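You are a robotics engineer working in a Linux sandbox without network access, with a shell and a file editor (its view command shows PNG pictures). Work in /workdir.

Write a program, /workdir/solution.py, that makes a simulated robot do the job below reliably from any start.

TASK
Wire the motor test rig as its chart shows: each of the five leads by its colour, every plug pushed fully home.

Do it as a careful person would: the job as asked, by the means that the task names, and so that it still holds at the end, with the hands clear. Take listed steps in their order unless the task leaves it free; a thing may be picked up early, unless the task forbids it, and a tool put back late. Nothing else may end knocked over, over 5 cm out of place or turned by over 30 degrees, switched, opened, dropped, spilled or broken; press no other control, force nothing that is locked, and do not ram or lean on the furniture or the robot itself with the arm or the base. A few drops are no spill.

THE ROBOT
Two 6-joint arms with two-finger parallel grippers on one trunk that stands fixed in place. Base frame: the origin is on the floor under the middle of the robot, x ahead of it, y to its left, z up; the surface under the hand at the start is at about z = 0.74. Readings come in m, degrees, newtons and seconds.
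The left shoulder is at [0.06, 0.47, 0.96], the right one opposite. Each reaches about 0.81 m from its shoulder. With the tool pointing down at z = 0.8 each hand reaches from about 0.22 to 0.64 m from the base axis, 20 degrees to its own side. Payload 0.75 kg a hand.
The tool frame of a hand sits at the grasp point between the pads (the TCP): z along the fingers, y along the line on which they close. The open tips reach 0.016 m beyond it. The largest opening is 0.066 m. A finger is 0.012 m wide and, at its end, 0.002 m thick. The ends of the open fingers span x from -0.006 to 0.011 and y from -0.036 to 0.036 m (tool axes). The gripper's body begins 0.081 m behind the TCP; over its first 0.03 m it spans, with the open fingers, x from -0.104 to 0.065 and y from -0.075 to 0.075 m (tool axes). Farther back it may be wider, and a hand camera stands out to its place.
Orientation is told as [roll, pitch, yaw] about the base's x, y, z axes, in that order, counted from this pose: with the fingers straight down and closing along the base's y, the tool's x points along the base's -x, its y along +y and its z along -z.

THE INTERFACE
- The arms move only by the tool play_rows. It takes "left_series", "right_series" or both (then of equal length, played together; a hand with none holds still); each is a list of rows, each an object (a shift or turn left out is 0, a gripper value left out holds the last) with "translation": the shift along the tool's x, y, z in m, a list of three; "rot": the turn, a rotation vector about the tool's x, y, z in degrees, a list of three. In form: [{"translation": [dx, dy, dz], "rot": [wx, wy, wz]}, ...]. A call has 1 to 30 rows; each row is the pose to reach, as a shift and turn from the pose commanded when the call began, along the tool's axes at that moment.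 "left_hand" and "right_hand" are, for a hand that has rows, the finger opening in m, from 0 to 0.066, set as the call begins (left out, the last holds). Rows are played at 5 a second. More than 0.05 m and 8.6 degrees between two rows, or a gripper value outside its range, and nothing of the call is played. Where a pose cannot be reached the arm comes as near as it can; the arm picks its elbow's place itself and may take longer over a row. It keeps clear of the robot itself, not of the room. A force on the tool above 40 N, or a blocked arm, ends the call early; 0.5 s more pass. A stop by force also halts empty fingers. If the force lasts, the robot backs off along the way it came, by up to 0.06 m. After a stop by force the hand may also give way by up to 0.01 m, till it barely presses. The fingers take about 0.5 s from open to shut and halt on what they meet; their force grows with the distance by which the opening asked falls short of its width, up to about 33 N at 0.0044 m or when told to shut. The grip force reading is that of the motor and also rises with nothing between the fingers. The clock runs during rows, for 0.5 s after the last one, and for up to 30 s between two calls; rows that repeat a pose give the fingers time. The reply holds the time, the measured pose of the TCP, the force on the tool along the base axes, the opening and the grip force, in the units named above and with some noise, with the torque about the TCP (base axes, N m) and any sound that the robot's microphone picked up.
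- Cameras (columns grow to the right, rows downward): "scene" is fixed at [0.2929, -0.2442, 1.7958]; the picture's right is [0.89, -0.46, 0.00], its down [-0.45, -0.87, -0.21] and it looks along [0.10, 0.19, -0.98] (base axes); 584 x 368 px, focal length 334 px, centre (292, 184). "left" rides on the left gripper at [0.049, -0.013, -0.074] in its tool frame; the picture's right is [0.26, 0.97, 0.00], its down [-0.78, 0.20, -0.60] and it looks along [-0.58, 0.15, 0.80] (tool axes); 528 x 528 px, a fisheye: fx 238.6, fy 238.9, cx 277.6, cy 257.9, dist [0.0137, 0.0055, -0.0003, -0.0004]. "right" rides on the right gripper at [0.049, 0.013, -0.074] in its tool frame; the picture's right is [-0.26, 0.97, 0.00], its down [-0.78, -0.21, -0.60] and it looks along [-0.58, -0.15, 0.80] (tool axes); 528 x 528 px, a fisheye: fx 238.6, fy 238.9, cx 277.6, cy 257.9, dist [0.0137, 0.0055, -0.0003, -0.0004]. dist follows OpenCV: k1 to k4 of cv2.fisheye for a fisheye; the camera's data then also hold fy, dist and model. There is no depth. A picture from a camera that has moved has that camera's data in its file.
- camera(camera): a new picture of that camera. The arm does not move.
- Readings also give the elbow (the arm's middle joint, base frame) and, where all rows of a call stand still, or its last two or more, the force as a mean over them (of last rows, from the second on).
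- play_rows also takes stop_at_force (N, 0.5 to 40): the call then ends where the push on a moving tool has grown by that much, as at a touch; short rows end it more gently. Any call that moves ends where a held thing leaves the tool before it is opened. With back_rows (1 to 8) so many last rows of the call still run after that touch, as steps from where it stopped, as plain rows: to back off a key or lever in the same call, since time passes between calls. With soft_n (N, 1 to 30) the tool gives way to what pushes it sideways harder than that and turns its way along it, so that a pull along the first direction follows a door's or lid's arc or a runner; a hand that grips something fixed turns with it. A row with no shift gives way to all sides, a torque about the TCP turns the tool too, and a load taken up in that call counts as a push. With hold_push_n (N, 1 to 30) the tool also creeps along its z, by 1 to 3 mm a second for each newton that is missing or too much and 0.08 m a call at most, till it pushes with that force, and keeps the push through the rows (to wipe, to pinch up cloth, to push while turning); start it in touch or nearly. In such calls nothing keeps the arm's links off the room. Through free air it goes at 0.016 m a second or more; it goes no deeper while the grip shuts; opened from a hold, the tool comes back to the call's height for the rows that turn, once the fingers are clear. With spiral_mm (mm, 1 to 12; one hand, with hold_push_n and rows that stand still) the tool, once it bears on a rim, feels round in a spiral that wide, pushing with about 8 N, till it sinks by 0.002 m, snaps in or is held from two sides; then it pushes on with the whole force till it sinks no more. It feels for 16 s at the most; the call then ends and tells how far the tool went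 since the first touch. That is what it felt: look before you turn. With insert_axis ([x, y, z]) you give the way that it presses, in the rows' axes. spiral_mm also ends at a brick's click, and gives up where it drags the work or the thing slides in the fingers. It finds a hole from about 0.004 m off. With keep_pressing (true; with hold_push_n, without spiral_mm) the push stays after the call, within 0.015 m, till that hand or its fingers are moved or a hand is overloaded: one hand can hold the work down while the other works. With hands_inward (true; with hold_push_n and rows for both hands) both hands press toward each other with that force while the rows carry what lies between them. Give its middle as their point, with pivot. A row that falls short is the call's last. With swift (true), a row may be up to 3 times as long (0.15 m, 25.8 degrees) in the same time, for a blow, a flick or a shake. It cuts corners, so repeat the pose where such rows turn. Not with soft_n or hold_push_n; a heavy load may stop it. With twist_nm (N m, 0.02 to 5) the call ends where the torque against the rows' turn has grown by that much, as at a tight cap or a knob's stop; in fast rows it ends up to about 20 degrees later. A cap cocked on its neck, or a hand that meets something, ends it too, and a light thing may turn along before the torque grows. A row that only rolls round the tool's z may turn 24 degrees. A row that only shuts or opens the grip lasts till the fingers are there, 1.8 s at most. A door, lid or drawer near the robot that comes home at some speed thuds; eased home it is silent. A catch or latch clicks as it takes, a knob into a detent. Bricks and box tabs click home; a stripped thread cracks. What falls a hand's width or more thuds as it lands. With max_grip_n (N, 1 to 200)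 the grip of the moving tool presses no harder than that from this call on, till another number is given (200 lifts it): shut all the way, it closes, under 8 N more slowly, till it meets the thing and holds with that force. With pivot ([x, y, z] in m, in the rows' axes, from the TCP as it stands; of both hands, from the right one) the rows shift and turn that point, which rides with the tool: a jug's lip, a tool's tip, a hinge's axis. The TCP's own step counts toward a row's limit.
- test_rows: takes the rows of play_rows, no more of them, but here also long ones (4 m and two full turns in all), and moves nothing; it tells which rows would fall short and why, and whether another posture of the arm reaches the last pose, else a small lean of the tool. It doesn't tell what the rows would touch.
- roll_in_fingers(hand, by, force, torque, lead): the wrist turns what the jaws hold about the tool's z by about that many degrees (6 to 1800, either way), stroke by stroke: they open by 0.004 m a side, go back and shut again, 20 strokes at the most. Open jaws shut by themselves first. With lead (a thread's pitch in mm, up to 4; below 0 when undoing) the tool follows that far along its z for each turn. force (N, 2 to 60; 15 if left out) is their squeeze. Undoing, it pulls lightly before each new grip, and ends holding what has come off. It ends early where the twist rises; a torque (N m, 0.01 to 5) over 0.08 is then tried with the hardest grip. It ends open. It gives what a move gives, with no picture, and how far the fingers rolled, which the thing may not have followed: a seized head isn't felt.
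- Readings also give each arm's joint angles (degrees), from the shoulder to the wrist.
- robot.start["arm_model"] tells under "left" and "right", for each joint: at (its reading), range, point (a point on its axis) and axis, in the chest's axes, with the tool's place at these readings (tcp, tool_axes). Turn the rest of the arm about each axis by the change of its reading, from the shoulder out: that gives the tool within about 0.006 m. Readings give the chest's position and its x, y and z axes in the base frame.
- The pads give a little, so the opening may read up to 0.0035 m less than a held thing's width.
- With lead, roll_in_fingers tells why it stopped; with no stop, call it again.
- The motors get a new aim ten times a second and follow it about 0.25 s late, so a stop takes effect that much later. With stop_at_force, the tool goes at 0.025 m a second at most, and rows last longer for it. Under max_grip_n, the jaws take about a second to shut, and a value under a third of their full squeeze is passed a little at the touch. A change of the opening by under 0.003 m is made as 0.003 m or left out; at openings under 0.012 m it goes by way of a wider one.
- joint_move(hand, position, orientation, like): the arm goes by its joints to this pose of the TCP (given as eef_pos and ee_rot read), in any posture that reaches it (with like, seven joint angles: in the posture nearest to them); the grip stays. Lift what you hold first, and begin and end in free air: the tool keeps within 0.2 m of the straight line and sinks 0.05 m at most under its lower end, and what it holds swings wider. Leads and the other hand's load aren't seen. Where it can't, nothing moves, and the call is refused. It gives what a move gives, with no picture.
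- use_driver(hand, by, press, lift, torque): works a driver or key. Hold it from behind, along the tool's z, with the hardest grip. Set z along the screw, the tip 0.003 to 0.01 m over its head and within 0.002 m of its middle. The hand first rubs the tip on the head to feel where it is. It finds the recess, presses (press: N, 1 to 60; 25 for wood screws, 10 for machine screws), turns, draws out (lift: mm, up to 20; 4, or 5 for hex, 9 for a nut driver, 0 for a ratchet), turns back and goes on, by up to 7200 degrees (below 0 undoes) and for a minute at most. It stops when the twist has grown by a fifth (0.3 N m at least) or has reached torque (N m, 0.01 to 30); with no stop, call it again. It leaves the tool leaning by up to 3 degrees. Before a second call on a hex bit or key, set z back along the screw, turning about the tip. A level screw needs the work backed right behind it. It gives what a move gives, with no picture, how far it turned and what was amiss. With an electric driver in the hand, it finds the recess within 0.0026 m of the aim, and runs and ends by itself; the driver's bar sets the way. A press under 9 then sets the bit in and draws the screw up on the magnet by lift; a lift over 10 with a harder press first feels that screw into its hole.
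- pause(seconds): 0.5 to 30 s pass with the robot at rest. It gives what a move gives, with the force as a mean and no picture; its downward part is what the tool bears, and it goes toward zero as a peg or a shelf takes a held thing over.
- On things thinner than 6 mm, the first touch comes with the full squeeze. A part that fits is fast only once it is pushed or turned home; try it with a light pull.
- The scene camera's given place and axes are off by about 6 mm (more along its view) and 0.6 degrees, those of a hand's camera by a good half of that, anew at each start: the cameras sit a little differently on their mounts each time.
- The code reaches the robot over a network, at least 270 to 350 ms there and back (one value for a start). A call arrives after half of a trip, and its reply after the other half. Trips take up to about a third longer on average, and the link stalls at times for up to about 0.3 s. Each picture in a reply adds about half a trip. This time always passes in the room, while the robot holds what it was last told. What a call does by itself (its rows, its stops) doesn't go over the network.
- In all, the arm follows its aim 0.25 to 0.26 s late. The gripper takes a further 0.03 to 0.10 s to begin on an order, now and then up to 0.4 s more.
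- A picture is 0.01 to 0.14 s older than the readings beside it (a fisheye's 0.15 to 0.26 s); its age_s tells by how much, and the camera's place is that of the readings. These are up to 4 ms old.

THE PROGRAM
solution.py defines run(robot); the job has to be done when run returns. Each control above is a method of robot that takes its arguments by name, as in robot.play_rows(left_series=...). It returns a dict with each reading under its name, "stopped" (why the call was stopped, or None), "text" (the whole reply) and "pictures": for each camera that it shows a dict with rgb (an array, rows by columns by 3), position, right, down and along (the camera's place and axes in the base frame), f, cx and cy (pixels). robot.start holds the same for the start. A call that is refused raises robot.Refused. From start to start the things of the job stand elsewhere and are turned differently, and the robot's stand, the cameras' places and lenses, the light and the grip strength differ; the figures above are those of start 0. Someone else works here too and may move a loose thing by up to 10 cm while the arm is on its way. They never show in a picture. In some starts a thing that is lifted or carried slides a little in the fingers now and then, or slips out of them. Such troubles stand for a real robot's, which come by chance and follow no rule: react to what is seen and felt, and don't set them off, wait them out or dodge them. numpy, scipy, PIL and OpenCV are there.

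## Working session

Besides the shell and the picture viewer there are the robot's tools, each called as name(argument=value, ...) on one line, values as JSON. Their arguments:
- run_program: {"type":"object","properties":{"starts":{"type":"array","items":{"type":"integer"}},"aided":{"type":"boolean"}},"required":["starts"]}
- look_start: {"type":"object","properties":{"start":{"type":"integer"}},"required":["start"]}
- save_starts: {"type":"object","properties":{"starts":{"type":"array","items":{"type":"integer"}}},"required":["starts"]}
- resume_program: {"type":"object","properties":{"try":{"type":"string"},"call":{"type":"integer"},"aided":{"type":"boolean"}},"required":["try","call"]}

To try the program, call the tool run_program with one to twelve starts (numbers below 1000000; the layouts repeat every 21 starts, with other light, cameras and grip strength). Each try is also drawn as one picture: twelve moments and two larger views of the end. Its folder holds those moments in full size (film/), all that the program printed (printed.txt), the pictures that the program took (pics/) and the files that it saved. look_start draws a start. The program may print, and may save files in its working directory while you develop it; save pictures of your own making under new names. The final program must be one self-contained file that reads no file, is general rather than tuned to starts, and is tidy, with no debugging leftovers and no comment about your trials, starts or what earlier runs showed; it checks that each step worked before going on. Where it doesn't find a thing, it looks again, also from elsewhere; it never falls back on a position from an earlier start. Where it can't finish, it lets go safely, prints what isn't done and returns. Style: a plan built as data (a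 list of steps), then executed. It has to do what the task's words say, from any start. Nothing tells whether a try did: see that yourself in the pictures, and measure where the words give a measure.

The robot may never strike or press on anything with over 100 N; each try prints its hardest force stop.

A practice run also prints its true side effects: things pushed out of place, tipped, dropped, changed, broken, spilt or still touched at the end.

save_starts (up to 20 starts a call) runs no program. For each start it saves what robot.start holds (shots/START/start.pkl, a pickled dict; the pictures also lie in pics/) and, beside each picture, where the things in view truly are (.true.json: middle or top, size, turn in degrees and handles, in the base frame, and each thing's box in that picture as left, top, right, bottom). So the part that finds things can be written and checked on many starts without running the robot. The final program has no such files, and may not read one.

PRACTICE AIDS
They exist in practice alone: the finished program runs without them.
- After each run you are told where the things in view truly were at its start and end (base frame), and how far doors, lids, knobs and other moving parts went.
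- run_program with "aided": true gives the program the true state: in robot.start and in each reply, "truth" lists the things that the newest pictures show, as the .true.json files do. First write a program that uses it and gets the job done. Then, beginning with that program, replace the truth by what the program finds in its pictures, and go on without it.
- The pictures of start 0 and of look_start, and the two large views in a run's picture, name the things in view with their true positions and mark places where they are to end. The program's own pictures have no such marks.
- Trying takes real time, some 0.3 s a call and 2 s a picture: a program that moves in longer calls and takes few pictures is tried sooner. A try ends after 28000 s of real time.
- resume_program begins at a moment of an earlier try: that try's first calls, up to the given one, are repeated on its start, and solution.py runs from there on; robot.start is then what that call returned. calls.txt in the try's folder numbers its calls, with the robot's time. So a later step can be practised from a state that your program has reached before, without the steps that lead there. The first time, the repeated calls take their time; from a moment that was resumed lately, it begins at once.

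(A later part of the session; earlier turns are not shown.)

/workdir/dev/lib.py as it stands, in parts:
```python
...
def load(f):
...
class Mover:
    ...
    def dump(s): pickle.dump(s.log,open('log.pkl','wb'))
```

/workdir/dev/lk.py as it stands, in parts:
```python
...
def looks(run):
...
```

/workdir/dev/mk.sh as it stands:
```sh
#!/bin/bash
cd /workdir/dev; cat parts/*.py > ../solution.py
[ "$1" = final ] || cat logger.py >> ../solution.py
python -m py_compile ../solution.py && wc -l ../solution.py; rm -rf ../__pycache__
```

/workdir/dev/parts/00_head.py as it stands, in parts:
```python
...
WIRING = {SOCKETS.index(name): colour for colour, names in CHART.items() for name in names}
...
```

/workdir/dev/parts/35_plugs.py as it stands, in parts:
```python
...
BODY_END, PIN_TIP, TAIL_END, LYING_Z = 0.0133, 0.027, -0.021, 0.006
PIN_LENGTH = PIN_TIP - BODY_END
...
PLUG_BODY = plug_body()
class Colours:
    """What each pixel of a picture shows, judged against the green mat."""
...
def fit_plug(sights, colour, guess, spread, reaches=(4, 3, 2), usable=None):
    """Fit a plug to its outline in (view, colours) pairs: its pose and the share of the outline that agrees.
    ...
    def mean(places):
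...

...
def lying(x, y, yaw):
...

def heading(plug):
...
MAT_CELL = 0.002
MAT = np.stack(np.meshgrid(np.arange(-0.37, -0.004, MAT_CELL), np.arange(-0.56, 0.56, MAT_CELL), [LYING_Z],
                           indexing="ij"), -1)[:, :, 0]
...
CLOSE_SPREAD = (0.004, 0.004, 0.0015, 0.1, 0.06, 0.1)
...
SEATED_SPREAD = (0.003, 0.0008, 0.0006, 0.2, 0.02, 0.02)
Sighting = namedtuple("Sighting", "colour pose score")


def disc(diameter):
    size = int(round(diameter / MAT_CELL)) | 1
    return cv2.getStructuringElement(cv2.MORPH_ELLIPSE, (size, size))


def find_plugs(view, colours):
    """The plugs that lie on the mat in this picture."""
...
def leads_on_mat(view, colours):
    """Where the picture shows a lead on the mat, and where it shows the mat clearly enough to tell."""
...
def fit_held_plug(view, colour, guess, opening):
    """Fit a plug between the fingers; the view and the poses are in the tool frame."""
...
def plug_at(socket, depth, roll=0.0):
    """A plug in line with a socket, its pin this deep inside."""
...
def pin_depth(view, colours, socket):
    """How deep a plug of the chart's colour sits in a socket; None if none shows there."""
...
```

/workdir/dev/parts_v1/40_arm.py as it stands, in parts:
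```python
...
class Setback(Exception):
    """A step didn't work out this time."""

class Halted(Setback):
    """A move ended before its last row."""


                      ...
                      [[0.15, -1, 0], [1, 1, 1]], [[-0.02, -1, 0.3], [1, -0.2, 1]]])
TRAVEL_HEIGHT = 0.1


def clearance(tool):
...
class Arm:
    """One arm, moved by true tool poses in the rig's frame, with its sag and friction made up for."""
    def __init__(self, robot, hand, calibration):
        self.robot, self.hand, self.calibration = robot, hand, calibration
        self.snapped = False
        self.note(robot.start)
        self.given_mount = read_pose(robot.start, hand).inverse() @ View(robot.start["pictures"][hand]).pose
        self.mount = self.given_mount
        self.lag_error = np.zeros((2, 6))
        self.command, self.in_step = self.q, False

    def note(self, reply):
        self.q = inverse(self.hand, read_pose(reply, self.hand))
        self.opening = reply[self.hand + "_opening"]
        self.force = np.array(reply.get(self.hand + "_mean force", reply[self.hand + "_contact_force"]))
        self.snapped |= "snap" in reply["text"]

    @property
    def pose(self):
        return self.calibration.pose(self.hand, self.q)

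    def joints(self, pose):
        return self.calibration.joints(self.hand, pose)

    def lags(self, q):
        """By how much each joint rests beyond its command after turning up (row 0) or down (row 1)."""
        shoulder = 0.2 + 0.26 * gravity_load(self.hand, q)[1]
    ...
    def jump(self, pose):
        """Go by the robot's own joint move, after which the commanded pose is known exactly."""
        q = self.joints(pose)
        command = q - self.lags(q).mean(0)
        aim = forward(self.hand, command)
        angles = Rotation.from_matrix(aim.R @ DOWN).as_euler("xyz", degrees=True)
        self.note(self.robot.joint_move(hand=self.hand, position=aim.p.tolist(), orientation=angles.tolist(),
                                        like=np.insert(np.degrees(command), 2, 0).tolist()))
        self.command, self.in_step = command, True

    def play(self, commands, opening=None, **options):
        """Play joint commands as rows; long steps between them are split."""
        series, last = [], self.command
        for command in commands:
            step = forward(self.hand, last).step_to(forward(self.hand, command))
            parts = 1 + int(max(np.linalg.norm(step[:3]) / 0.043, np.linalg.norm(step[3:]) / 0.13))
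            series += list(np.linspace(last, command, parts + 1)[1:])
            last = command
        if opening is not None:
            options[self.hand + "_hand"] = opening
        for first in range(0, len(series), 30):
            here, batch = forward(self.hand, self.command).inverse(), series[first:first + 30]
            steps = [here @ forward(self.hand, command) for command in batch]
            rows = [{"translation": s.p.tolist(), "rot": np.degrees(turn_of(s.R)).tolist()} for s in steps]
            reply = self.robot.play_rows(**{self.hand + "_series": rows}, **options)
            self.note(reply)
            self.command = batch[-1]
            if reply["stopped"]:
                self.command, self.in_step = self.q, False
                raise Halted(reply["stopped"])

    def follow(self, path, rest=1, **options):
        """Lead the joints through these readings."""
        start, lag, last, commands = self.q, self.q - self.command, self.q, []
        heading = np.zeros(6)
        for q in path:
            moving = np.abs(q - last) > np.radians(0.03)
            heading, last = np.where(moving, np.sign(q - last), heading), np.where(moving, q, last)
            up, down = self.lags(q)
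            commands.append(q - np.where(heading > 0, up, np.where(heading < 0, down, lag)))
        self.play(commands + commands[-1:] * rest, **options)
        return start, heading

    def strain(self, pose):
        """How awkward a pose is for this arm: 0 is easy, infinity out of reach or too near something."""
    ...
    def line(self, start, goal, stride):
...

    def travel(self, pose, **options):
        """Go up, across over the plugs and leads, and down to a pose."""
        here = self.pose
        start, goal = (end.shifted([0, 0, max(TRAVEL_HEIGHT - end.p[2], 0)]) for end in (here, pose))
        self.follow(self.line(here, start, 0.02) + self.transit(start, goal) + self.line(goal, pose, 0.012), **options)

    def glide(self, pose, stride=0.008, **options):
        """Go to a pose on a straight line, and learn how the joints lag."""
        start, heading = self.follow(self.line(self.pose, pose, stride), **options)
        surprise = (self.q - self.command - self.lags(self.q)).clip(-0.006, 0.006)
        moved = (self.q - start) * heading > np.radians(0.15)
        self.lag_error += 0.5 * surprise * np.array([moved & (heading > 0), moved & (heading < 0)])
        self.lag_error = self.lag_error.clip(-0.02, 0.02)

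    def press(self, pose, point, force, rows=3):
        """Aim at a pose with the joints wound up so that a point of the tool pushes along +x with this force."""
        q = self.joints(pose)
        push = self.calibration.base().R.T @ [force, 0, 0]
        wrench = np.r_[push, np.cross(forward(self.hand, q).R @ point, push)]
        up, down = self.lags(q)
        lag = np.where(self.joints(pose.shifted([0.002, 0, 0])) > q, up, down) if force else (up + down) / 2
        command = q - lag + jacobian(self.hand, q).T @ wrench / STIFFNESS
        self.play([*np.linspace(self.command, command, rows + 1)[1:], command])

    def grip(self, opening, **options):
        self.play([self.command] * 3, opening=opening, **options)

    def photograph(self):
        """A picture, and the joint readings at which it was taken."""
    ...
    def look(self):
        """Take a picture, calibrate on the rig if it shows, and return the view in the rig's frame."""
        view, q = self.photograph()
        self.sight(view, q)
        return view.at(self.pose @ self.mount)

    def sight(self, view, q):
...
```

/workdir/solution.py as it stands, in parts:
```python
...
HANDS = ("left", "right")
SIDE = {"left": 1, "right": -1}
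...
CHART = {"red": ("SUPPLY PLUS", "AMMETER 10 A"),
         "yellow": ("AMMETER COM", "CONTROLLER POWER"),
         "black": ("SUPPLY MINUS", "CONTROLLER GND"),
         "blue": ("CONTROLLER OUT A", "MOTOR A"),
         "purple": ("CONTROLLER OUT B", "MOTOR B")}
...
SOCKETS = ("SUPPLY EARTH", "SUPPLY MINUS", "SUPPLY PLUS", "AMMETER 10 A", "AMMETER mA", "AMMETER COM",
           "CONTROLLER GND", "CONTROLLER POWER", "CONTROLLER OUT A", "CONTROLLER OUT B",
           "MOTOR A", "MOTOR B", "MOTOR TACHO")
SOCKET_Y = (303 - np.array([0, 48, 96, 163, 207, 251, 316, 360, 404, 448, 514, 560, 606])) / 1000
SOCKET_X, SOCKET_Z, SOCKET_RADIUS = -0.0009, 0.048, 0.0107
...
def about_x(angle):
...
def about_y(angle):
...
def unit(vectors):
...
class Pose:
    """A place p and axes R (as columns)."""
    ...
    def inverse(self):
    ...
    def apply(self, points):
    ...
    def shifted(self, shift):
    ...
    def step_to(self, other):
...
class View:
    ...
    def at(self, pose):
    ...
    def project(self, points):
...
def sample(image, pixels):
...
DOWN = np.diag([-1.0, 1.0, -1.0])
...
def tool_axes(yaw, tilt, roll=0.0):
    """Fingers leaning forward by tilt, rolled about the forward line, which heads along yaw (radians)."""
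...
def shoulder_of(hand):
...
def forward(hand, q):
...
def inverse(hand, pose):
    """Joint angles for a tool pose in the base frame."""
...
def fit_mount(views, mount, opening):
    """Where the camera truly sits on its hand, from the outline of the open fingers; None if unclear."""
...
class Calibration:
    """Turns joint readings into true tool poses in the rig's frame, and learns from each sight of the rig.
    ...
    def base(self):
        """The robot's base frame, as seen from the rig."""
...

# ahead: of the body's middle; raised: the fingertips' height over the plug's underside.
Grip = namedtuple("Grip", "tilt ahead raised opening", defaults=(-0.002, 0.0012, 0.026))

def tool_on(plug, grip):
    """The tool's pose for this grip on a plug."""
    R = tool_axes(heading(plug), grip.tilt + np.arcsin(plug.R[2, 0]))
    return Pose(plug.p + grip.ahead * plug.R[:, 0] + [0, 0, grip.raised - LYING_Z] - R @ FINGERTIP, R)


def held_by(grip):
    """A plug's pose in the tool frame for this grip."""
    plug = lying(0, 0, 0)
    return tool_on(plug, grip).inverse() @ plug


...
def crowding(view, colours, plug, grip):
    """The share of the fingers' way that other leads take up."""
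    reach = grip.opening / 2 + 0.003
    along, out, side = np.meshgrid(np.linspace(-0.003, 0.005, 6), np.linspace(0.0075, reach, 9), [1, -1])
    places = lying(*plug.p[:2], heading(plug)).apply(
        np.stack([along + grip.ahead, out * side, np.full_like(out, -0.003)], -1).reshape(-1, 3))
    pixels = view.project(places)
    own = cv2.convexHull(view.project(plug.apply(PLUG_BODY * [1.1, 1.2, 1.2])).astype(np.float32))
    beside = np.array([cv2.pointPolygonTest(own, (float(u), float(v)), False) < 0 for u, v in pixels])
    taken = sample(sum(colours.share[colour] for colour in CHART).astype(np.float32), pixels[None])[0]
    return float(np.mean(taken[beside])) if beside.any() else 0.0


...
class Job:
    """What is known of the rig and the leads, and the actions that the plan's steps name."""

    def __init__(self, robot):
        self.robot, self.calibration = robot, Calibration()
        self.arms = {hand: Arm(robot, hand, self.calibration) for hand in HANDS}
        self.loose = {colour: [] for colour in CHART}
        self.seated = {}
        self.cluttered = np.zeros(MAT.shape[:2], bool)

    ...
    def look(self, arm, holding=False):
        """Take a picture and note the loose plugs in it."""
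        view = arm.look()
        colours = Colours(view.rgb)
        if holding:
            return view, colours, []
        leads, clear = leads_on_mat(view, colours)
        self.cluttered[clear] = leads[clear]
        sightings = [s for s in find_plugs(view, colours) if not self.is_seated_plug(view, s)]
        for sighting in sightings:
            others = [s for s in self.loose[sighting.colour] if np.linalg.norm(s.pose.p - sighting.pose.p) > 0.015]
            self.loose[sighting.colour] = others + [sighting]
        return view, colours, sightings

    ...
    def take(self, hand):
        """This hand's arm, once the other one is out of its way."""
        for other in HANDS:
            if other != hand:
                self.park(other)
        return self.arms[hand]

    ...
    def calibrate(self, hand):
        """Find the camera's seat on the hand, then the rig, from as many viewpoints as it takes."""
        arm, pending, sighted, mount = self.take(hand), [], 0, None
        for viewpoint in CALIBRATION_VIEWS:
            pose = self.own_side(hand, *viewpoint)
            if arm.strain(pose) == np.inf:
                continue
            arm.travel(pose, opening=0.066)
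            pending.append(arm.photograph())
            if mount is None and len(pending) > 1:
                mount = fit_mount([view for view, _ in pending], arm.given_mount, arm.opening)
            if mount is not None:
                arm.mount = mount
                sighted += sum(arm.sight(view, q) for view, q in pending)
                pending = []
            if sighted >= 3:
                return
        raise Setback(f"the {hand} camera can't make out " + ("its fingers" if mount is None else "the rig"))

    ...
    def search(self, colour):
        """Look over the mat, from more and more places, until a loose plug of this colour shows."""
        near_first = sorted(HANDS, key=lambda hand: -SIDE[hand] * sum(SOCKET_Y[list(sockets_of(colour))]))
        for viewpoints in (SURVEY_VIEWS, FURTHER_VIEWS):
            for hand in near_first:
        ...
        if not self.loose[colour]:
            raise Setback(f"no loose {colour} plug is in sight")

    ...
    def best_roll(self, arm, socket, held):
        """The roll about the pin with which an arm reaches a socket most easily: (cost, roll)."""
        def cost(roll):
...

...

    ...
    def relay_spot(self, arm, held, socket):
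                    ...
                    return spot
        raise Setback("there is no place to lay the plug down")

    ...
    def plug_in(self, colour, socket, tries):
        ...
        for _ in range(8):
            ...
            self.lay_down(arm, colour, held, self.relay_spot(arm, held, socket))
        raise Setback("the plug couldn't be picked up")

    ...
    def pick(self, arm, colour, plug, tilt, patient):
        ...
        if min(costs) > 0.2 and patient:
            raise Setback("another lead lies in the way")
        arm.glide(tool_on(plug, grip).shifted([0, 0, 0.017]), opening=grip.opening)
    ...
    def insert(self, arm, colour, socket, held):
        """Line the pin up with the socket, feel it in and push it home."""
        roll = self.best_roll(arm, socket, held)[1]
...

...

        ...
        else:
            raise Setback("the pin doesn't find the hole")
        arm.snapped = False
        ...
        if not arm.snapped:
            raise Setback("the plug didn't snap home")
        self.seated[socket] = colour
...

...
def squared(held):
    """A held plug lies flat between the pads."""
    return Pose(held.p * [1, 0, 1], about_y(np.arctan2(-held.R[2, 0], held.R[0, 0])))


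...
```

View /workdir/v/a.png

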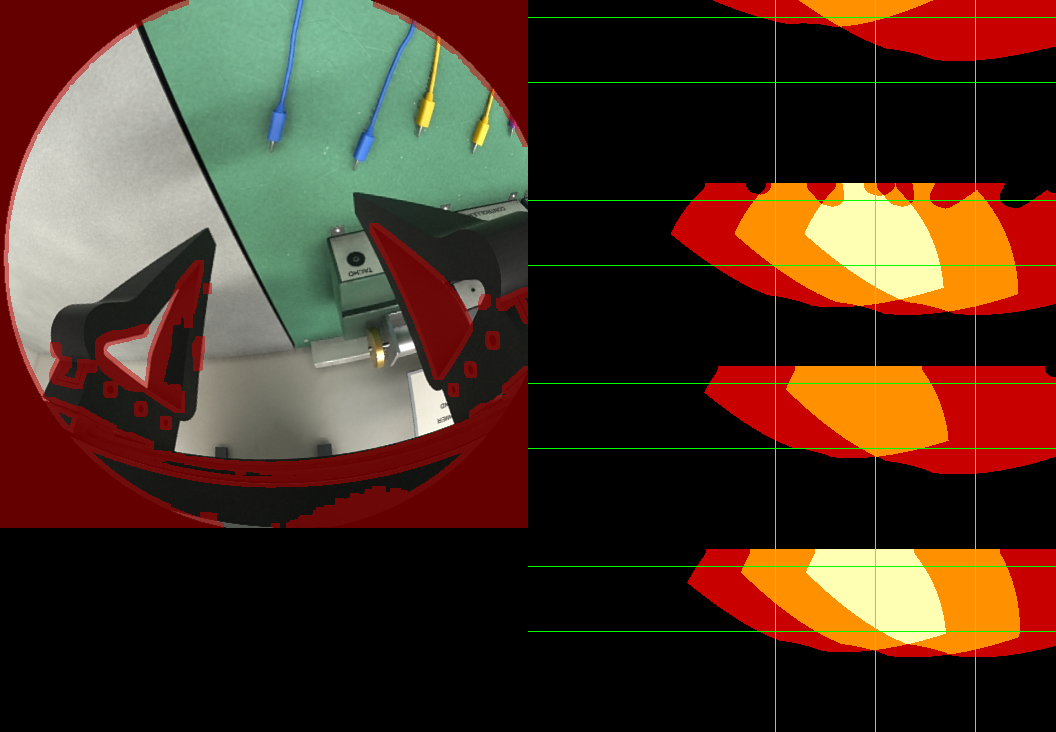

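```bash
cd /workdir/dev; python - <<'E'
def sub(f,a,b):
    s=open(f).read(); assert s.count(a)==1,(f,a,s.count(a)); open(f,'w').write(s.replace(a,b))
f='parts/40_arm.py'
sub(f,'''class Halted(Setback):
    """A move ended before its last row."""
''','''class Halted(Setback):
    """A move was refused, or ended before its last row."""
''')
sub(f,'TRAVEL_HEIGHT = 0.1\n','''TRAVEL_HEIGHT = 0.1
WAIST_TORQUE = 7.0  # N m; under more the soft waist trails so far that the arm counts as blocked
''')
sub(f,'''        self.snapped = False
        self.note(robot.start)
''','''        self.load = None  # the plug in the fingers, with its pose in the tool frame
        self.snapped = False
        self.note(robot.start)
''')
sub(f,'''        self.force = np.array(reply.get(self.hand + "_mean force", reply[self.hand + "_contact_force"]))
''','')
sub(f,'''    @property
    def pose(self):''','''    def call(self, control, **arguments):
        try:
            reply = control(**arguments)
        except self.robot.Refused as refusal:
            raise Halted(f"refused: {refusal}") from refusal
        self.note(reply)
        if reply["stopped"]:
            self.command, self.in_step = self.q - self.lags(self.q).mean(0), False
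            raise Halted(reply["stopped"])

    @property
    def pose(self):''')
sub(f,'''        self.note(self.robot.joint_move(hand=self.hand, position=aim.p.tolist(), orientation=angles.tolist(),
                                        like=np.insert(np.degrees(command), 2, 0).tolist()))
''','''        self.call(self.robot.joint_move, hand=self.hand, position=aim.p.tolist(), orientation=angles.tolist(),
                  like=np.insert(np.degrees(command), 2, 0).tolist())
''')
sub(f,'''            reply = self.robot.play_rows(**{self.hand + "_series": rows}, **options)
            self.note(reply)
            self.command = batch[-1]
            if reply["stopped"]:
                self.command, self.in_step = self.q, False
                raise Halted(reply["stopped"])
''','''            self.call(self.robot.play_rows, **{self.hand + "_series": rows}, **options)
            self.command = batch[-1]
''')
s=open(f).read()
s=s.replace('def play(self, commands, opening=None, **options):','def play(self, commands, opening=None):')
s=s.replace('''        if opening is not None:
            options[self.hand + "_hand"] = opening
''','''        fingers = {} if opening is None else {self.hand + "_hand": opening}
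''').replace('rows}, **options)','rows}, **fingers)')
s=s.replace('def follow(self, path, rest=1, **options):','def follow(self, path, opening=None):').replace('commands[-1:] * rest, **options)','commands[-1:], opening)')
s=s.replace('def travel(self, pose, **options):','def travel(self, pose, opening=None):').replace('self.line(goal, pose, 0.012), **options)','self.line(goal, pose, 0.012), opening)')
s=s.replace('def glide(self, pose, stride=0.008, **options):','def glide(self, pose, stride=0.008, opening=None):').replace('pose, stride), **options)','pose, stride), opening)')
s=s.replace('''def grip(self, opening, **options):
        self.play([self.command] * 3, opening=opening, **options)''','''def grip(self, opening):
        self.play([self.command] * 3, opening)''')
open(f,'w').write(s)
sub(f,'''        here = self.pose
        start, goal =''','''        if not self.in_step:
            self.glide(self.pose.shifted([0, 0, max(TRAVEL_HEIGHT + 0.02 - self.pose.p[2], 0)]), 0.02)
            self.jump(self.pose.shifted([-0.01, 0, 0.01]))
        here = self.pose
        start, goal =''')
sub(f,'''        """Aim at a pose with the joints wound up so that a point of the tool pushes along +x with this force."""
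        q = self.joints(pose)
        push = self.calibration.base().R.T @ [force, 0, 0]
        wrench = np.r_[push, np.cross(forward(self.hand, q).R @ point, push)]
''','''        """Aim at a pose with the joints wound up so that a point of the tool pushes along +x with this force.

        What the waist can't bear is pushed along the arm instead, and so partly sideways.
        """
        q = self.joints(pose)
        tool, push = forward(self.hand, q), self.calibration.base().R.T @ [force, 0, 0]
        lever = tool.apply(point) - shoulder_of(self.hand)
        torque = np.cross(lever, push)[2]
        push[1] += (np.clip(torque, -WAIST_TORQUE, WAIST_TORQUE) - torque) / lever[0]
        wrench = np.r_[push, np.cross(tool.R @ point, push)]
''')
E
cat > parts/50_job.py <<'E'


# ---------------------------------------------------------------- grips

FINGERTIP = np.array([[0.0096, 0, 0.016], [-0.0007, 0, 0.016]])
TIP = np.array([PIN_TIP, 0, 0])
TILTS, ROLLS = np.radians([30, 25, 35, 20, 40, 45, 15, 50]), np.radians([0, 6, 12, 18, 24, -6, -12])
GRIPPED = (0.0095, 0.0122)

# ahead: of the body's middle; raised: the fingertips' height over the plug's underside.
Grip = namedtuple("Grip", "tilt ahead raised opening", defaults=(-0.002, 0.0008, 0.026))
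Load = namedtuple("Load", "colour pose")
Way = namedtuple("Way", "cost hand tilt")


def tool_on(plug, grip):
    """The tool's pose for this grip on a plug."""
    R = tool_axes(heading(plug), grip.tilt + np.arcsin(plug.R[2, 0]))
    lowest = min(FINGERTIP @ R.T, key=lambda corner: corner[2])
    return Pose(plug.p + grip.ahead * plug.R[:, 0] + [0, 0, grip.raised - LYING_Z] - lowest, R)


def held_by(grip):
    """A plug's pose in the tool frame for this grip."""
    plug = lying(0, 0, 0)
    return tool_on(plug, grip).inverse() @ plug


def squared(held):
    """A held plug lies flat between the pads."""
    return Pose(held.p * [1, 0, 1], about_y(np.arctan2(-held.R[2, 0], held.R[0, 0])))


def crowding(view, colours, plug, grip):
    """The share of the fingers' way that other leads take up."""
    reach = grip.opening / 2 + 0.003
    along, out, side = np.meshgrid(np.linspace(-0.003, 0.005, 6), np.linspace(0.0075, reach, 9), [1, -1])
    places = lying(*plug.p[:2], heading(plug)).apply(
        np.stack([along + grip.ahead, out * side, np.full_like(out, -0.003)], -1).reshape(-1, 3))
    pixels = view.project(places)
    own = cv2.convexHull(view.project(plug.apply(PLUG_BODY * [1.1, 1.15, 1.15])).astype(np.float32))
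    beside = np.array([cv2.pointPolygonTest(own, (float(u), float(v)), False) < 0 for u, v in pixels])
    taken = sample(sum(colours.share[colour] for colour in CHART).astype(np.float32), pixels[None])[0]
    return float(np.mean(taken[beside])) if beside.any() else 0.0


# ---------------------------------------------------------------- the job

# Viewpoints of the left hand, mirrored for the right one: x, y, z, and yaw, tilt and roll in degrees.
CALIBRATION_VIEWS = ((-0.14, 0.14, 0.17, 0, 45, -15), (-0.12, 0.2, 0.15, -15, 30, 0), (-0.08, 0.12, 0.11, 10, 40, 0),
                     (-0.1, 0.25, 0.13, -25, 40, 10), (-0.16, 0.1, 0.12, 20, 50, 0), (-0.09, 0.18, 0.1, 0, 35, 0))
SURVEY_VIEWS = ((-0.15, 0.11, 0.15, 0, 13, 0), (-0.15, 0.3, 0.15, 0, 10, 0))
FURTHER_VIEWS = ((-0.07, 0.27, 0.12, 0, 12, 0), (-0.13, 0.42, 0.15, 20, 5, 0), (-0.24, 0.34, 0.15, 0, 5, 0),
                 (-0.24, 0.12, 0.15, 0, 8, 0), (-0.15, 0.03, 0.12, -20, 22, 0), (-0.07, 0.1, 0.12, 0, 22, 0))

STANDOFF = 0.028
# The pin tries for the hole at these heights; each group starts with a new look at the plug.
PROBES = ((0, 0, 0.0011, -0.0011), (0, 0.002, -0.002, 0))
PUSHES = (12, 15, 18, 21)
DETOUR = 6  # what a direct way may cost above the best one before the plug is laid down nearer instead


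class Job:
    """What is known of the rig and the leads, and the actions that the plan's steps name."""

    def __init__(self, robot):
        self.calibration = Calibration()
        self.arms = {hand: Arm(robot, hand, self.calibration) for hand in HANDS}
        self.loose = {colour: [] for colour in CHART}
        self.cluttered = np.zeros(MAT.shape[:2], bool)
        self.seated = set()     # sockets whose plugs have snapped home
        self.confirmed = set()  # those of them that have been seen in place since
        self.half_in = {}       # sockets whose plugs need another push, with the pin's depth
        self.tried = Counter()

    # ------------------------------------------------------------ looking

    def look(self, arm):
        """Take a picture and note the loose plugs in it."""
        view = arm.look()
        colours = Colours(view.rgb)
        leads, clear = leads_on_mat(view, colours)
        self.cluttered[clear] = leads[clear]
        sightings = [s for s in find_plugs(view, colours) if not self.is_in_socket(view, s)]
        for colour, known in self.loose.items():
            known[:] = [s._replace(score=0.7 * s.score) if clear[mat_cell(s.pose)] else s for s in known]
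        for sighting in sightings:
            self.forget(sighting.colour, sighting.pose)
            self.loose[sighting.colour].append(sighting)
        return view, colours, sightings

    def is_in_socket(self, view, sighting):
        ray = unit(sighting.pose.p - view.pose.p)
        return any(np.linalg.norm(np.cross(plug_at(socket, PIN_LENGTH).p - view.pose.p, ray)) < 0.012
                   for socket in self.seated | set(self.half_in) if WIRING[socket] == sighting.colour)

    def forget(self, colour, plug):
        self.loose[colour] = [s for s in self.loose[colour] if np.linalg.norm(s.pose.p - plug.p) > 0.015]

    @staticmethod
    def own_side(hand, x, y, z, yaw, tilt, roll):
        side = SIDE[hand]
        return Pose([x, y * side, z], tool_axes(*np.radians([yaw * side, tilt, roll * side])))

    def rest_pose(self, hand):
        return self.calibration.base() @ self.own_side(hand, 0.33, 0.35, 0.96, 0, 10, 0)

    def take(self, hand):
        """This hand's arm, once the other one is out of its way."""
        for other in HANDS:
            if other != hand:
                self.park(other)
        return self.arms[hand]

    def ready(self, hand):
        self.arms[hand].jump(self.rest_pose(hand))

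    def park(self, hand):
        arm, rest = self.arms[hand], self.rest_pose(hand)
        if np.linalg.norm(arm.pose.p - rest.p) > 0.04:
            arm.travel(rest)

    def calibrate(self, hand):
        """Find the camera's seat on the hand, then the rig, from as many viewpoints as it takes."""
        arm, pending, sighted, mount = self.take(hand), [], 0, None
        for viewpoint in CALIBRATION_VIEWS:
            pose = self.own_side(hand, *viewpoint)
            if arm.strain(pose) == np.inf:
                continue
            arm.travel(pose, opening=0.066)
            pending.append(arm.photograph())
            if mount is None and len(pending) > 1:
                mount = fit_mount([view for view, _ in pending], arm.given_mount, arm.opening)
            if mount is not None:
                arm.mount = mount
                sighted += sum(arm.sight(view, q) for view, q in pending)
                pending = []
            if sighted >= 3:
                return
        raise Setback(f"the {hand} camera can't make out " + ("its fingers" if mount is None else "the rig"))

    def survey(self, hand, viewpoints=SURVEY_VIEWS, until=None):
        """Look over the mat, at most until a loose plug of a colour is known."""
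        for viewpoint in viewpoints:
            pose = self.own_side(hand, *viewpoint)
            if not self.loose.get(until) and self.arms[hand].strain(pose) < np.inf:
                self.take(hand).travel(pose, opening=0.066)
                self.look(self.arms[hand])

    def search(self, socket):
        """Look from more and more places for a loose plug that belongs in this socket."""
        colour = WIRING[socket]
        for viewpoints in (SURVEY_VIEWS, FURTHER_VIEWS):
            for hand in sorted(HANDS, key=lambda hand: -SIDE[hand] * SOCKET_Y[socket]):
                self.survey(hand, viewpoints, until=colour)
        if not self.loose[colour]:
            raise Setback(f"no loose {colour} plug is in sight")

    # ------------------------------------------------------------ choosing

    def best_roll(self, arm, socket, held):
        """The roll about the pin with which an arm reaches a socket most easily: (cost, roll)."""
        def cost(roll):
            poses = (plug_at(socket, depth, roll) @ held.inverse() for depth in (PIN_LENGTH, -STANDOFF))
            return max(arm.strain(pose) for pose in poses) + (roll / 0.3) ** 2

        return min((cost(roll), roll) for roll in -SIDE[arm.hand] * ROLLS)

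    def ways_into(self, socket):
        """The hands and tilts that can put a plug into a socket, easiest first."""
        ways = []
        for hand, arm in self.arms.items():
            lever = abs(SOCKET_Y[socket] - self.calibration.base().apply(shoulder_of(hand))[1])
            for tilt in TILTS:
                cost = ((tilt - TILTS[0]) / 0.22) ** 2 + (max(lever - 0.44, 0) / 0.04) ** 2
                ways.append(Way(cost + self.best_roll(arm, socket, held_by(Grip(tilt)))[0], hand, tilt))
        if min(ways).cost == np.inf:
            raise Setback("the socket is out of reach")
        return sorted(way for way in ways if way.cost < min(ways).cost + DETOUR)

    def easiest_pick(self, plug, ways):
        """Of these ways the best one once picking this plug up is counted in."""
        def with_pick(way):
            arm, tool = self.arms[way.hand], tool_on(plug, Grip(way.tilt))
            return way._replace(cost=way.cost + max(arm.strain(tool), arm.strain(tool.shifted([0, 0, 0.05]))))

        return min(map(with_pick, ways))

    def free_spot(self, arm, near_y, ways=None):
        """A clear place where an arm can lay its plug down and, if ways are given, one of them can take it up."""
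        room = cv2.distanceTransform(np.uint8(~self.cluttered), cv2.DIST_L2, 5) * MAT_CELL
        grid = np.s_[50:-35:10, ::10]
        spots = MAT[grid].reshape(-1, 3)
        cost = np.hypot(spots[:, 0] + 0.13, spots[:, 1] - near_y) + 8 * np.maximum(0.035 - room[grid].ravel(), 0)
        for x, y, _ in spots[np.argsort(cost)]:
            for yaw in np.radians([0, -20, 20]):
                spot = lying(x, y, yaw)
                if arm.strain(spot @ arm.load.pose.inverse()) < 1.5 and (
                        ways is None or self.easiest_pick(spot, ways).cost < ways[0].cost + DETOUR / 2):
                    return spot
        raise Setback("there is no place to lay the plug down")

    def likely_plug(self, socket):
        """Of a lead's two loose plugs the left one goes to the left socket; None if none is known."""
        colour = WIRING[socket]
        free = [s for s in sorted(WIRING) if WIRING[s] == colour and s not in self.seated and s not in self.half_in]
        likely = sorted(self.loose[colour], key=lambda s: -s.score)[:len(free)]
        likely.sort(key=lambda s: -s.pose.p[1])
        return likely[min(free.index(socket), len(likely) - 1)].pose if likely and socket in free else None

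    # ------------------------------------------------------------ fetching a plug

    def plug_in(self, socket):
        """Bring a plug of the chart's colour to a socket, by way of the mat if one grip won't do."""
        self.tried[socket] += 1
        ways = self.ways_into(socket)
        if socket in self.half_in:
            return self.reseat(socket, ways[0])
        relays = [Way(((tilt - 0.3) / 0.4) ** 2, hand, tilt) for hand in HANDS for tilt in np.radians(range(-30, 61, 10))]
        for _ in range(8):
            if not self.loose[WIRING[socket]]:
                self.search(socket)
            plug = self.likely_plug(socket)
            way = self.easiest_pick(plug, ways)
            direct = way.cost < ways[0].cost + DETOUR
            if not direct:
                way = self.easiest_pick(plug, relays)
            if way.cost == np.inf:
                self.forget(WIRING[socket], plug)
                continue
            arm = self.take(way.hand)
            if not self.pick(arm, socket, plug, way.tilt):
                continue
            if direct and self.best_roll(arm, socket, arm.load.pose)[0] < np.inf:
                return self.insert(arm, socket)
            self.lay_down(arm, self.free_spot(arm, SOCKET_Y[socket], ways))
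        raise Setback("the plug couldn't be picked up")

    def pick(self, arm, socket, plug, tilt):
        """Take a plug off the mat; False if it isn't where it was or the grip fails."""
        colour = WIRING[socket]
        arm.travel(tool_on(plug, Grip(tilt)).shifted([0, 0, 0.05]), opening=0.044)
        self.forget(colour, plug)
        view, colours, sightings = self.look(arm)
        steps = [(plug.step_to(s.pose), s.pose) for s in sightings if s.colour == colour]
        plug = next((pose for step, pose in steps if np.linalg.norm(step[:2]) < 0.015 and abs(step[5]) < 0.25), None)
        if plug is None:
            return False
        grip = self.choose_grip(view, colours, socket, plug, tilt)
        arm.glide(tool_on(plug, grip).shifted([0, 0, 0.017]), opening=grip.opening)
        close = arm.look()
        plug, agreement = fit_plug([(view, colours), (close, Colours(close.rgb))], colour, plug, CLOSE_SPREAD)
        if agreement < 0.3 or not any(self.pinch(arm, plug, grip._replace(raised=z)) for z in (grip.raised, 0.005)):
            self.tried[socket, grip] += 1
            arm.glide(arm.pose.shifted([0, 0, 0.03]))
            return False
        self.forget(colour, plug)
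        arm.load = Load(colour, squared(arm.pose.inverse() @ plug))
        arm.glide(arm.pose.shifted([min(-0.005, -0.045 - plug.apply(TIP)[0]), 0, 0.03]), 0.01)
        return True

    def choose_grip(self, view, colours, socket, plug, tilt):
        """The grip that keeps the fingers best off other leads; a covered plug is first left for later."""
        grips = [Grip(tilt, ahead, opening=opening) for ahead in (-0.002, -0.005, 0.001, -0.008) for opening in (0.026, 0.02)]
        costs = [crowding(view, colours, plug, g) + 3 * abs(g.ahead + 0.002) + 2 * (0.026 - g.opening) for g in grips]
        if min(costs) > 0.2 and self.tried[socket] == 1:
            raise Setback("another lead lies in the way")
        return grips[np.argmin([cost + 0.15 * self.tried[socket, g] for cost, g in zip(costs, grips)])]

    def pinch(self, arm, plug, grip):
        """Lower the fingers round a plug and shut them; they open again unless they hold just the plug."""
        tool = tool_on(plug, grip)
        arm.glide(tool, 0.004)
        miss = arm.pose.p - tool.p
        if miss[2] > 0.001 or np.linalg.norm(miss[:2]) > 0.0025:
            arm.glide(tool.shifted(-0.6 * miss.clip(-0.003, 0.003)), 0.002)
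        if arm.pose.p[2] - tool.p[2] + grip.raised > LYING_Z + 0.0005:
            return False
        arm.grip(0)
        if GRIPPED[0] < arm.opening < GRIPPED[1]:
            return True
        arm.grip(grip.opening)
        return False

    def lay_down(self, arm, spot):
        tool = spot @ arm.load.pose.inverse()
        arm.travel(tool.shifted([0, 0, 0.012]))
        arm.glide(tool.shifted([0, 0, 0.0015]), 0.004)
        arm.grip(0.024)
        self.loose[arm.load.colour].append(Sighting(arm.load.colour, spot, 1))
        arm.load = None
        arm.glide(tool.shifted([0, 0, 0.05]), 0.012)

    # ------------------------------------------------------------ plugging it in

    @staticmethod
    def tool_at(arm, socket, depth, roll):
        return plug_at(socket, depth, roll) @ arm.load.pose.inverse()

    @staticmethod
    def depth_of(arm):
        return (arm.pose @ arm.load.pose).apply(TIP)[0] - SOCKET_X

    def insert(self, arm, socket):
        """Line the pin up with the socket, feel it in and push it home."""
        roll = self.best_roll(arm, socket, arm.load.pose)[1]
        for move, heights in zip((arm.travel, arm.glide), PROBES):
            move(self.showing_pose(arm, socket, roll))
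            self.check_load(arm)
            for height in heights:
                if self.probe(arm, socket, roll, height):
                    return self.push_home(arm, socket, roll)
        raise Setback("the pin doesn't find the hole")

    def showing_pose(self, arm, socket, roll):
        """Short of the socket, and so low that the camera sees the plug's nose against the plate under it."""
        tool = self.tool_at(arm, socket, -STANDOFF, roll)
        eye, nose = (tool @ arm.mount).p, plug_at(socket, -STANDOFF).apply([BODY_END, 0, LYING_Z])
        backdrop = nose[2] - nose[0] * (nose[2] - eye[2]) / (nose[0] - eye[0])
        return tool.shifted([0, 0, min(SOCKET_Z - SOCKET_RADIUS - 0.003 - backdrop, 0)])

    def check_load(self, arm):
        """See how the plug lies in the fingers now."""
        colour, before = arm.load
        held, agreement = fit_held_plug(arm.look().at(arm.mount), colour, before, arm.opening)
        if arm.opening < GRIPPED[0] or agreement < 0.3 or np.linalg.norm(before.step_to(held)[3:]) > 0.22:
            raise Setback("the plug has slipped in the fingers")
        arm.load = Load(colour, held)

    def probe(self, arm, socket, roll, height):
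        """Lead the pin gently to the hole; True if it goes in. A touch on the socket tells where the tip is."""
        for depth in (-0.008, -0.0025, 0.0035):
            arm.glide(self.tool_at(arm, socket, depth, roll).shifted([0, 0, height]), 0.004)
        touch = self.depth_of(arm)
        for force, least in ((3, -0.0005), (8, 0.0018)):
            if self.depth_of(arm) < least:
                break
            self.push(arm, socket, roll, force)
        if self.depth_of(arm) > 0.005:
            return True
        sight_line = unit(arm.load.pose.apply(TIP) - arm.mount.p)
        error = np.clip(-0.6 * touch / (arm.pose.R @ sight_line)[0], -0.002, 0.004)
        arm.load = arm.load._replace(pose=arm.load.pose.shifted(error * sight_line))
        return False

    def push(self, arm, socket, roll, force):
        depth = min(self.depth_of(arm) + 0.0025, PIN_LENGTH)
        arm.press(self.tool_at(arm, socket, depth, roll), arm.load.pose.apply(TIP), force)

    def push_home(self, arm, socket, roll):
        """Push harder and harder until the plug snaps in, let go of it and see that it stays."""
        arm.snapped = False
        try:
            for force in PUSHES:
                if not arm.snapped:
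                    self.push(arm, socket, roll, force)
            arm.press(self.tool_at(arm, socket, min(self.depth_of(arm), PIN_LENGTH), roll), arm.load.pose.p, 0, rows=4)
        except Halted:
            if not arm.snapped:
                raise
        if not arm.snapped:
            raise Setback("the plug didn't snap home")
        arm.grip(0.021)
        arm.load = None
        self.seated.add(socket)
        self.confirmed.clear()
        arm.glide(arm.pose.shifted(about_x(roll) @ [-0.012, 0, 0.03]))
        self.look(arm)

    def reseat(self, socket, way):
        """Grip a plug that sits partly in its socket and push it home."""
        arm, held = self.take(way.hand), held_by(Grip(way.tilt))
        roll = self.best_roll(arm, socket, held)[1]
        tool = plug_at(socket, self.half_in[socket], roll) @ held.inverse()
        arm.travel(tool.shifted(about_x(roll) @ [-0.008, 0, 0.025]), opening=0.026)
        arm.look()
        arm.glide(tool, 0.004)
        arm.grip(0)
        arm.load = Load(WIRING[socket], squared(arm.pose.inverse() @ plug_at(socket, self.half_in.pop(socket), roll)))
        if arm.opening < GRIPPED[0]:
            raise Setback("there is no plug to grip")
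        self.push_home(arm, socket, roll)

    def inspect(self, socket):
        """See what sits in a socket, from up to three viewpoints; its neighbours are checked on the way."""
        hand, depth = self.ways_into(socket)[0].hand, None
        for x, aside, z, tilt in ((-0.04, -0.02, 0.12, 35), (-0.04, 0.04, 0.11, 35), (-0.07, 0.01, 0.1, 45)):
            poses = [self.own_side(hand, x, SIDE[hand] * SOCKET_Y[socket] + aside, z, 0, tilt, -roll) for roll in (0, 12, 24)]
            pose = min(poses, key=self.arms[hand].strain)
            if socket in self.confirmed or self.arms[hand].strain(pose) == np.inf:
                continue
            self.take(hand).travel(pose, opening=0.066)
            view, colours, _ = self.look(self.arms[hand])
            depths = {s: pin_depth(view, colours, s) for s in WIRING if abs(SOCKET_Y[s] - pose.p[1]) < 0.11}
            self.confirmed |= {s for s in self.seated if (depths.get(s) or 0) > PIN_LENGTH - 0.0025}
            depth = depths[socket] or depth
        if socket not in self.confirmed:
            self.seated.discard(socket)
            if depth is not None:
                self.half_in[socket] = min(depth, PIN_LENGTH)

    def recover(self):
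        """Back away from the rig and lay down whatever is held."""
        for arm in self.arms.values():
            try:
                if arm.load and self.depth_of(arm) > -0.02:
                    arm.glide(arm.pose.shifted([-0.025 - self.depth_of(arm), 0, 0]), 0.004)
                if arm.load and arm.opening > 0.006:
                    self.lay_down(arm, self.free_spot(arm, arm.pose.p[1]))
                elif arm.opening < 0.016:
                    arm.load = None
                    arm.grip(0.026)
            except Setback as setback:
                print(f"the {arm.hand} hand couldn't free itself: {setback}")


# ---------------------------------------------------------------- the plan

Step = namedtuple("Step", "action subject tries", defaults=(3,))

PREPARATION = [Step("ready", "left"), Step("ready", "right"), Step("calibrate", "left"), Step("survey", "left"),
               Step("calibrate", "right"), Step("survey", "right")]
INSPECTION = [Step("inspect", socket) for socket in sorted(WIRING)]
FINISH = [Step("park", hand) for hand in HANDS]


def wiring_steps(job):
    """One step for each open socket; plugs that lie nearest to the rig go first, before leads hang over them."""
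    def distance(socket):
        plug = job.likely_plug(socket)
        return -plug.p[0] if plug else np.inf

    return [Step("plug_in", socket) for socket in sorted(set(WIRING) - job.seated, key=distance)]


def execute(job, plan):
    """Do the steps in turn; one that fails goes to the back while it has tries left. True if all worked."""
    queue, complete = deque(plan), True
    while queue:
        step = queue.popleft()
        try:
            getattr(job, step.action)(step.subject)
        except Setback as setback:
            print(f"{step.action} {step.subject}: {setback}")
            job.recover()
            if step.tries > 1:
                queue.append(step._replace(tries=step.tries - 1))
            else:
                complete = False
    return complete


def run(robot):
    job = Job(robot)
    if execute(job, PREPARATION):
        for _ in range(3):
            execute(job, wiring_steps(job) + INSPECTION)
            if job.confirmed == set(WIRING):
                break
    job.recover()
    execute(job, FINISH)
    missing = [f"{WIRING[socket]} in {SOCKETS[socket]}" for socket in sorted(set(WIRING) - job.confirmed)]
    print("Not done: " + ", ".join(missing) if missing else "All ten plugs are home.")
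E
python - <<'E'
def sub(f,a,b):
    s=open(f).read(); assert s.count(a)==1,(f,a,s.count(a)); open(f,'w').write(s.replace(a,b))
sub('/workdir/dev/parts/35_plugs.py','''def disc(diameter):''','''def mat_cell(plug):
    return tuple(np.clip((plug.p[:2] - MAT[0, 0, :2]) / MAT_CELL, 0, np.array(MAT.shape[:2]) - 1).astype(int))


def disc(diameter):''')
E
cat > logger.py <<'E'


# ---- development logger
import pickle as _pk, time as _time, sys as _sys, traceback as _tb
_L = open('log.txt', 'w'); _S = dict(n=0, truth=None, clock=0, job=None, looks=[], pic=None, last=None); _CAP = 520
np.set_printoptions(precision=1, suppress=True, linewidth=200)
def _log(*a): print(f"{_S['n']:3d} {_S['clock']:5.0f}", *a, file=_L, flush=True)
def _pp(P): return f"{P.p*1000} y{np.degrees(heading(P)):.0f} p{np.degrees(np.arcsin(P.R[2,0])):.1f} r{np.degrees(np.arcsin(P.R[2,1])):.0f}"
class _Cap(Exception): pass
class _Spy:
    def __init__(s, r): s.r = r; s.start = r.start; s.Refused = r.Refused
    def __getattr__(s, k):
        def f(**kw):
            if _S['n'] >= _CAP: raise _Cap()
            r = getattr(s.r, k)(**kw); _S['n'] += 1; _S['clock'] = r.get('clock', _S['clock']); _S['last'] = r
            if 'truth' in r: _S['truth'] = r['truth']
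            ex = [l for l in r['text'].split('\n') if not l.startswith(('left', 'right', 'chest', 'clock', 'head', 'taken', 'stops so'))]
            if ex: _log('      !!', ex)
            return r
        return f
def _wrap(owner, name, after, before=None):
    old = owner[name] if isinstance(owner, dict) else getattr(owner, name)
    def new(*a, **k):
        if before: before(*a, **k)
        r = old(*a, **k)
        if after: after(r, *a, **k)
        return r
    if isinstance(owner, dict): owner[name] = new
    else: setattr(owner, name, new)
def _err(arm, pose):
    e = pose.step_to(arm.pose); F = np.array(_S['last'].get(arm.hand + '_mean force', _S['last'][arm.hand + '_contact_force']))
    return f"err {e[:3]*1000} {np.degrees(e[3:])} dq {' '.join('%.2f' % v for v in np.degrees(arm.q-arm.command))} F {F}"
def _looked(v, arm):
    _S['looks'].append(dict(n=_S['n'], hand=arm.hand, pic={k: x for k, x in v.picture.items() if k != 'rgb'}, jpg=cv2.imencode('.png', v.rgb)[1], p=v.pose.p, R=v.pose.R, tp=arm.pose.p, tR=arm.pose.R, q=arm.q,
                            truth=_S['truth'], rig=arm.calibration.values[:4] + Calibration.RIG_GUESS, opening=arm.opening))
    t = [t for t in _S['truth'] or [] if 'plug' in t['name']]
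    if t:
        t = min(t, key=lambda t: np.linalg.norm(arm.calibration.base().apply(t['centre']) - arm.pose.p))
        _log('      true', t['name'][:6], arm.calibration.base().apply(t['centre']) * 1000, t['centre'], t['yaw'] - 90, t['tilt'])
_wrap(Arm, 'look', _looked)
def _sight_before(arm, v, q): _S['before'] = arm.calibration.pose(arm.hand, q)
def _sight_after(r, arm, v, q):
    e = _S['before'].step_to(arm.calibration.pose(arm.hand, q)); _log('    sight', arm.hand, r, e[:3] * 1000, np.degrees(e[3:]))
_wrap(Arm, 'sight', _sight_after, _sight_before)
_wrap(Arm, 'travel', lambda r, a, p, *x, **k: _log('  travel', a.hand, p.p * 1000, _err(a, p)))
_wrap(Arm, 'jump', lambda r, a, p, *x, **k: _log('  jump', a.hand, p.p * 1000, _err(a, p)))
_wrap(Arm, 'glide', lambda r, a, p, *x, **k: _log('  glide', p.p * 1000, _err(a, p)))
_wrap(Arm, 'press', lambda r, a, p, pt, f, **k: _log('  press', f, 'x', round(p.apply(pt)[0] * 1000, 1), 'tip', a.pose.apply(pt) * 1000, _err(a, p)))
_wrap(Arm, 'grip', lambda r, a, o, **k: _log('  grip', o, a.opening, a.pose.p * 1000))
_wrap(Job, 'look', lambda r, j, a, **k: r[2] and _log('    saw', *[f"{s.colour} {(s.pose.p[:2]*1000).round()} {np.degrees(heading(s.pose)):.0f} {s.score:.2f};" for s in r[2]]))
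_wrap(Job, 'plug_in', None, lambda j, s: _log('PLUG_IN', WIRING[s], s))
_wrap(Job, 'search', None, lambda j, s: _log('SEARCH', WIRING[s], s))
_wrap(Job, 'reseat', None, lambda j, s, w: _log('RESEAT', WIRING[s], s))
_wrap(Job, 'pick', lambda r, j, a, *x, **k: _log(' picked', r and _pp(Pose([0, 0, 0], DOWN) @ a.load.pose)), lambda j, a, c, p, t, **k: _log(' pick', a.hand, WIRING[c], _pp(p), 'tilt', round(np.degrees(t))))
_wrap(Job, 'pinch', lambda r, j, a, p, g: (_log('  pinch', r, _pp(p), np.array(g[1:]) * 1000), _S['looks'][-1].update(plug=(p.p, p.R))))
_wrap(Job, 'lay_down', None, lambda j, a, s: _log(' lay_down', _pp(s)))
_wrap(Job, 'probe', lambda r, j, a, s, roll, h: _log(' probe', r, h * 1000, a.hand, WIRING[s]))
_wrap(Job, 'insert', lambda r, *a: _log(' inserted'), lambda j, a, s: _log(' insert', s, 'y', SOCKET_Y[s], 'roll', np.degrees(j.best_roll(a, s, a.load.pose)[1]).round()))
_wrap(Job, 'recover', None, lambda j: _log('RECOVER', repr(_sys.exception())))
_wrap(globals(), 'fit_mount', lambda r, v, m, o: _log('mount', r and m.step_to(r) * 1000))
_wrap(globals(), 'pin_depth', lambda r, v, c, s: _log('    depth', s, r and round(r * 1000, 1)))
def _held_after(r, v, c, g, o):
    d = g.inverse() @ r[0]; _log('    held', _pp(d), 'tip', (d.apply([PIN_TIP, 0, 0]) - [PIN_TIP, 0, 0]) * 1000, round(r[1], 2), o)
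    _S['looks'][-1].update(colour=c, anchor=(g.p, g.R), held=(r[0].p, r[0].R))
_wrap(globals(), 'fit_held_plug', _held_after)
_run = run
def run(robot):
    t = _time.time()
    try: _run(_Spy(robot))
    except _Cap: print('CAPPED')
    finally:
        _log('real', round(_time.time() - t), 'cpu', round(_time.process_time())); _pk.dump(_S['looks'], open('looks.pkl', 'wb'))
E
./mk.sh; python -m pyflakes ../solution.py 2>/dev/null | head
cat > t18.py <<'E'
from lk import *
L=looks('008_start2'); out={}
for l in L:
    if 'held' in l or l['n']<130: continue
    v=view(l); S=[s for s in WIRING if abs(SOCKET_Y[s]-l['tp'][1])<0.11]
    if l['n']>620 and l['n']%3: continue
    if not S or np.linalg.norm(l['p'][[0,2]]-[0,0.048])>0.22: continue
    c=Colours(v.rgb); print(l['n'],(l['tp']*1000).round(),{s:(lambda d:d and round(float(d)*1000,1))(pin_depth(v,c,s)) for s in S})
E
python t18.py
```

```text
1402 ../solution.py
136 [-34.  54.  90.] {3: None, 5: 14.0, 6: None}
141 [-139. -201.   69.] {8: None, 10: None, 9: None, 11: None}
143 [-139. -200.   35.] {8: None, 10: None, 9: None, 11: None}
207 [-72. 288.  71.] {2: None, 1: None}
209 [-73. 288.  39.] {2: None, 1: None}
226 [-27. 256.  93.] {2: None, 1: 1.9}
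264 [-116. -274.   69.] {10: None, 11: None}
266 [-116. -274.   37.] {10: None, 11: None}
331 [-147. -349.   71.] {11: None}
333 [-148. -349.   37.] {11: None}
464 [-117.  -83.   70.] {7: None, 6: None, 8: None, 9: None}
466 [-118.  -82.   37.] {7: None, 6: None, 8: None, 9: None}
530 [-40. 204.  71.] {2: None, 3: None, 1: None}
532 [-40. 205.  40.] {2: None, 3: None, 1: None}
556 [-27. 205.  91.] {2: 13.5, 3: None, 1: None}
558 [-48. 139.  69.] {2: None, 3: None, 5: 13.5}
560 [-46. 136.  39.] {2: None, 3: None, 5: 13.1}
577 [-29. 141.  90.] {2: 13.7, 3: 13.7, 5: 13.7}
580 [-56. -66.  68.] {7: None, 6: None, 8: None, 9: None}
582 [-38. -79.  68.] {7: None, 6: None, 8: None, 9: None}
584 [-38. -76.  38.] {7: None, 6: None, 8: None, 9: None}
654 [-71. -17.  60.] {5: 13.6, 7: None, 6: 16.1, 8: None}
660 [-62. -28.  63.] {5: 13.8, 7: None, 6: 16.2, 8: None}
663 [ -45. -217.   70.] {10: None, 9: None, 11: None}
732 [ -50. -254.   38.] {10: None, 9: None, 11: None}
795 [ -95. -241.   70.] {10: None, 9: None, 11: None}
801 [-151. -228.   38.] {10: None, 9: None, 11: None}
867 [ -42. -229.   68.] {10: None, 9: None, 11: None}
939 [-36. -59.  67.] {7: None, 6: None, 8: None, 9: None}
1023 [-50. -94.  69.] {7: None, 6: None, 8: None, 9: None}
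1092 [ -23. -229.   73.] {10: None, 9: None, 11: 12.7}
1170 [-30. -66.  35.] {7: None, 6: None, 8: None, 9: None}
1233 [-48. -48.  70.] {5: None, 7: None, 6: None, 8: None, 9: None}
1251 [-131. -348.   70.] {11: 13.6}
1257 [-117. -347.   68.] {11: 13.9}
1263 [-110. -340.   69.] {11: 13.5}
1335 [ -48. -212.   36.] {10: None, 9: None, 11: None}
1398 [ -29. -152.   65.] {7: None, 8: None, 10: None, 9: None, 11: None}
```

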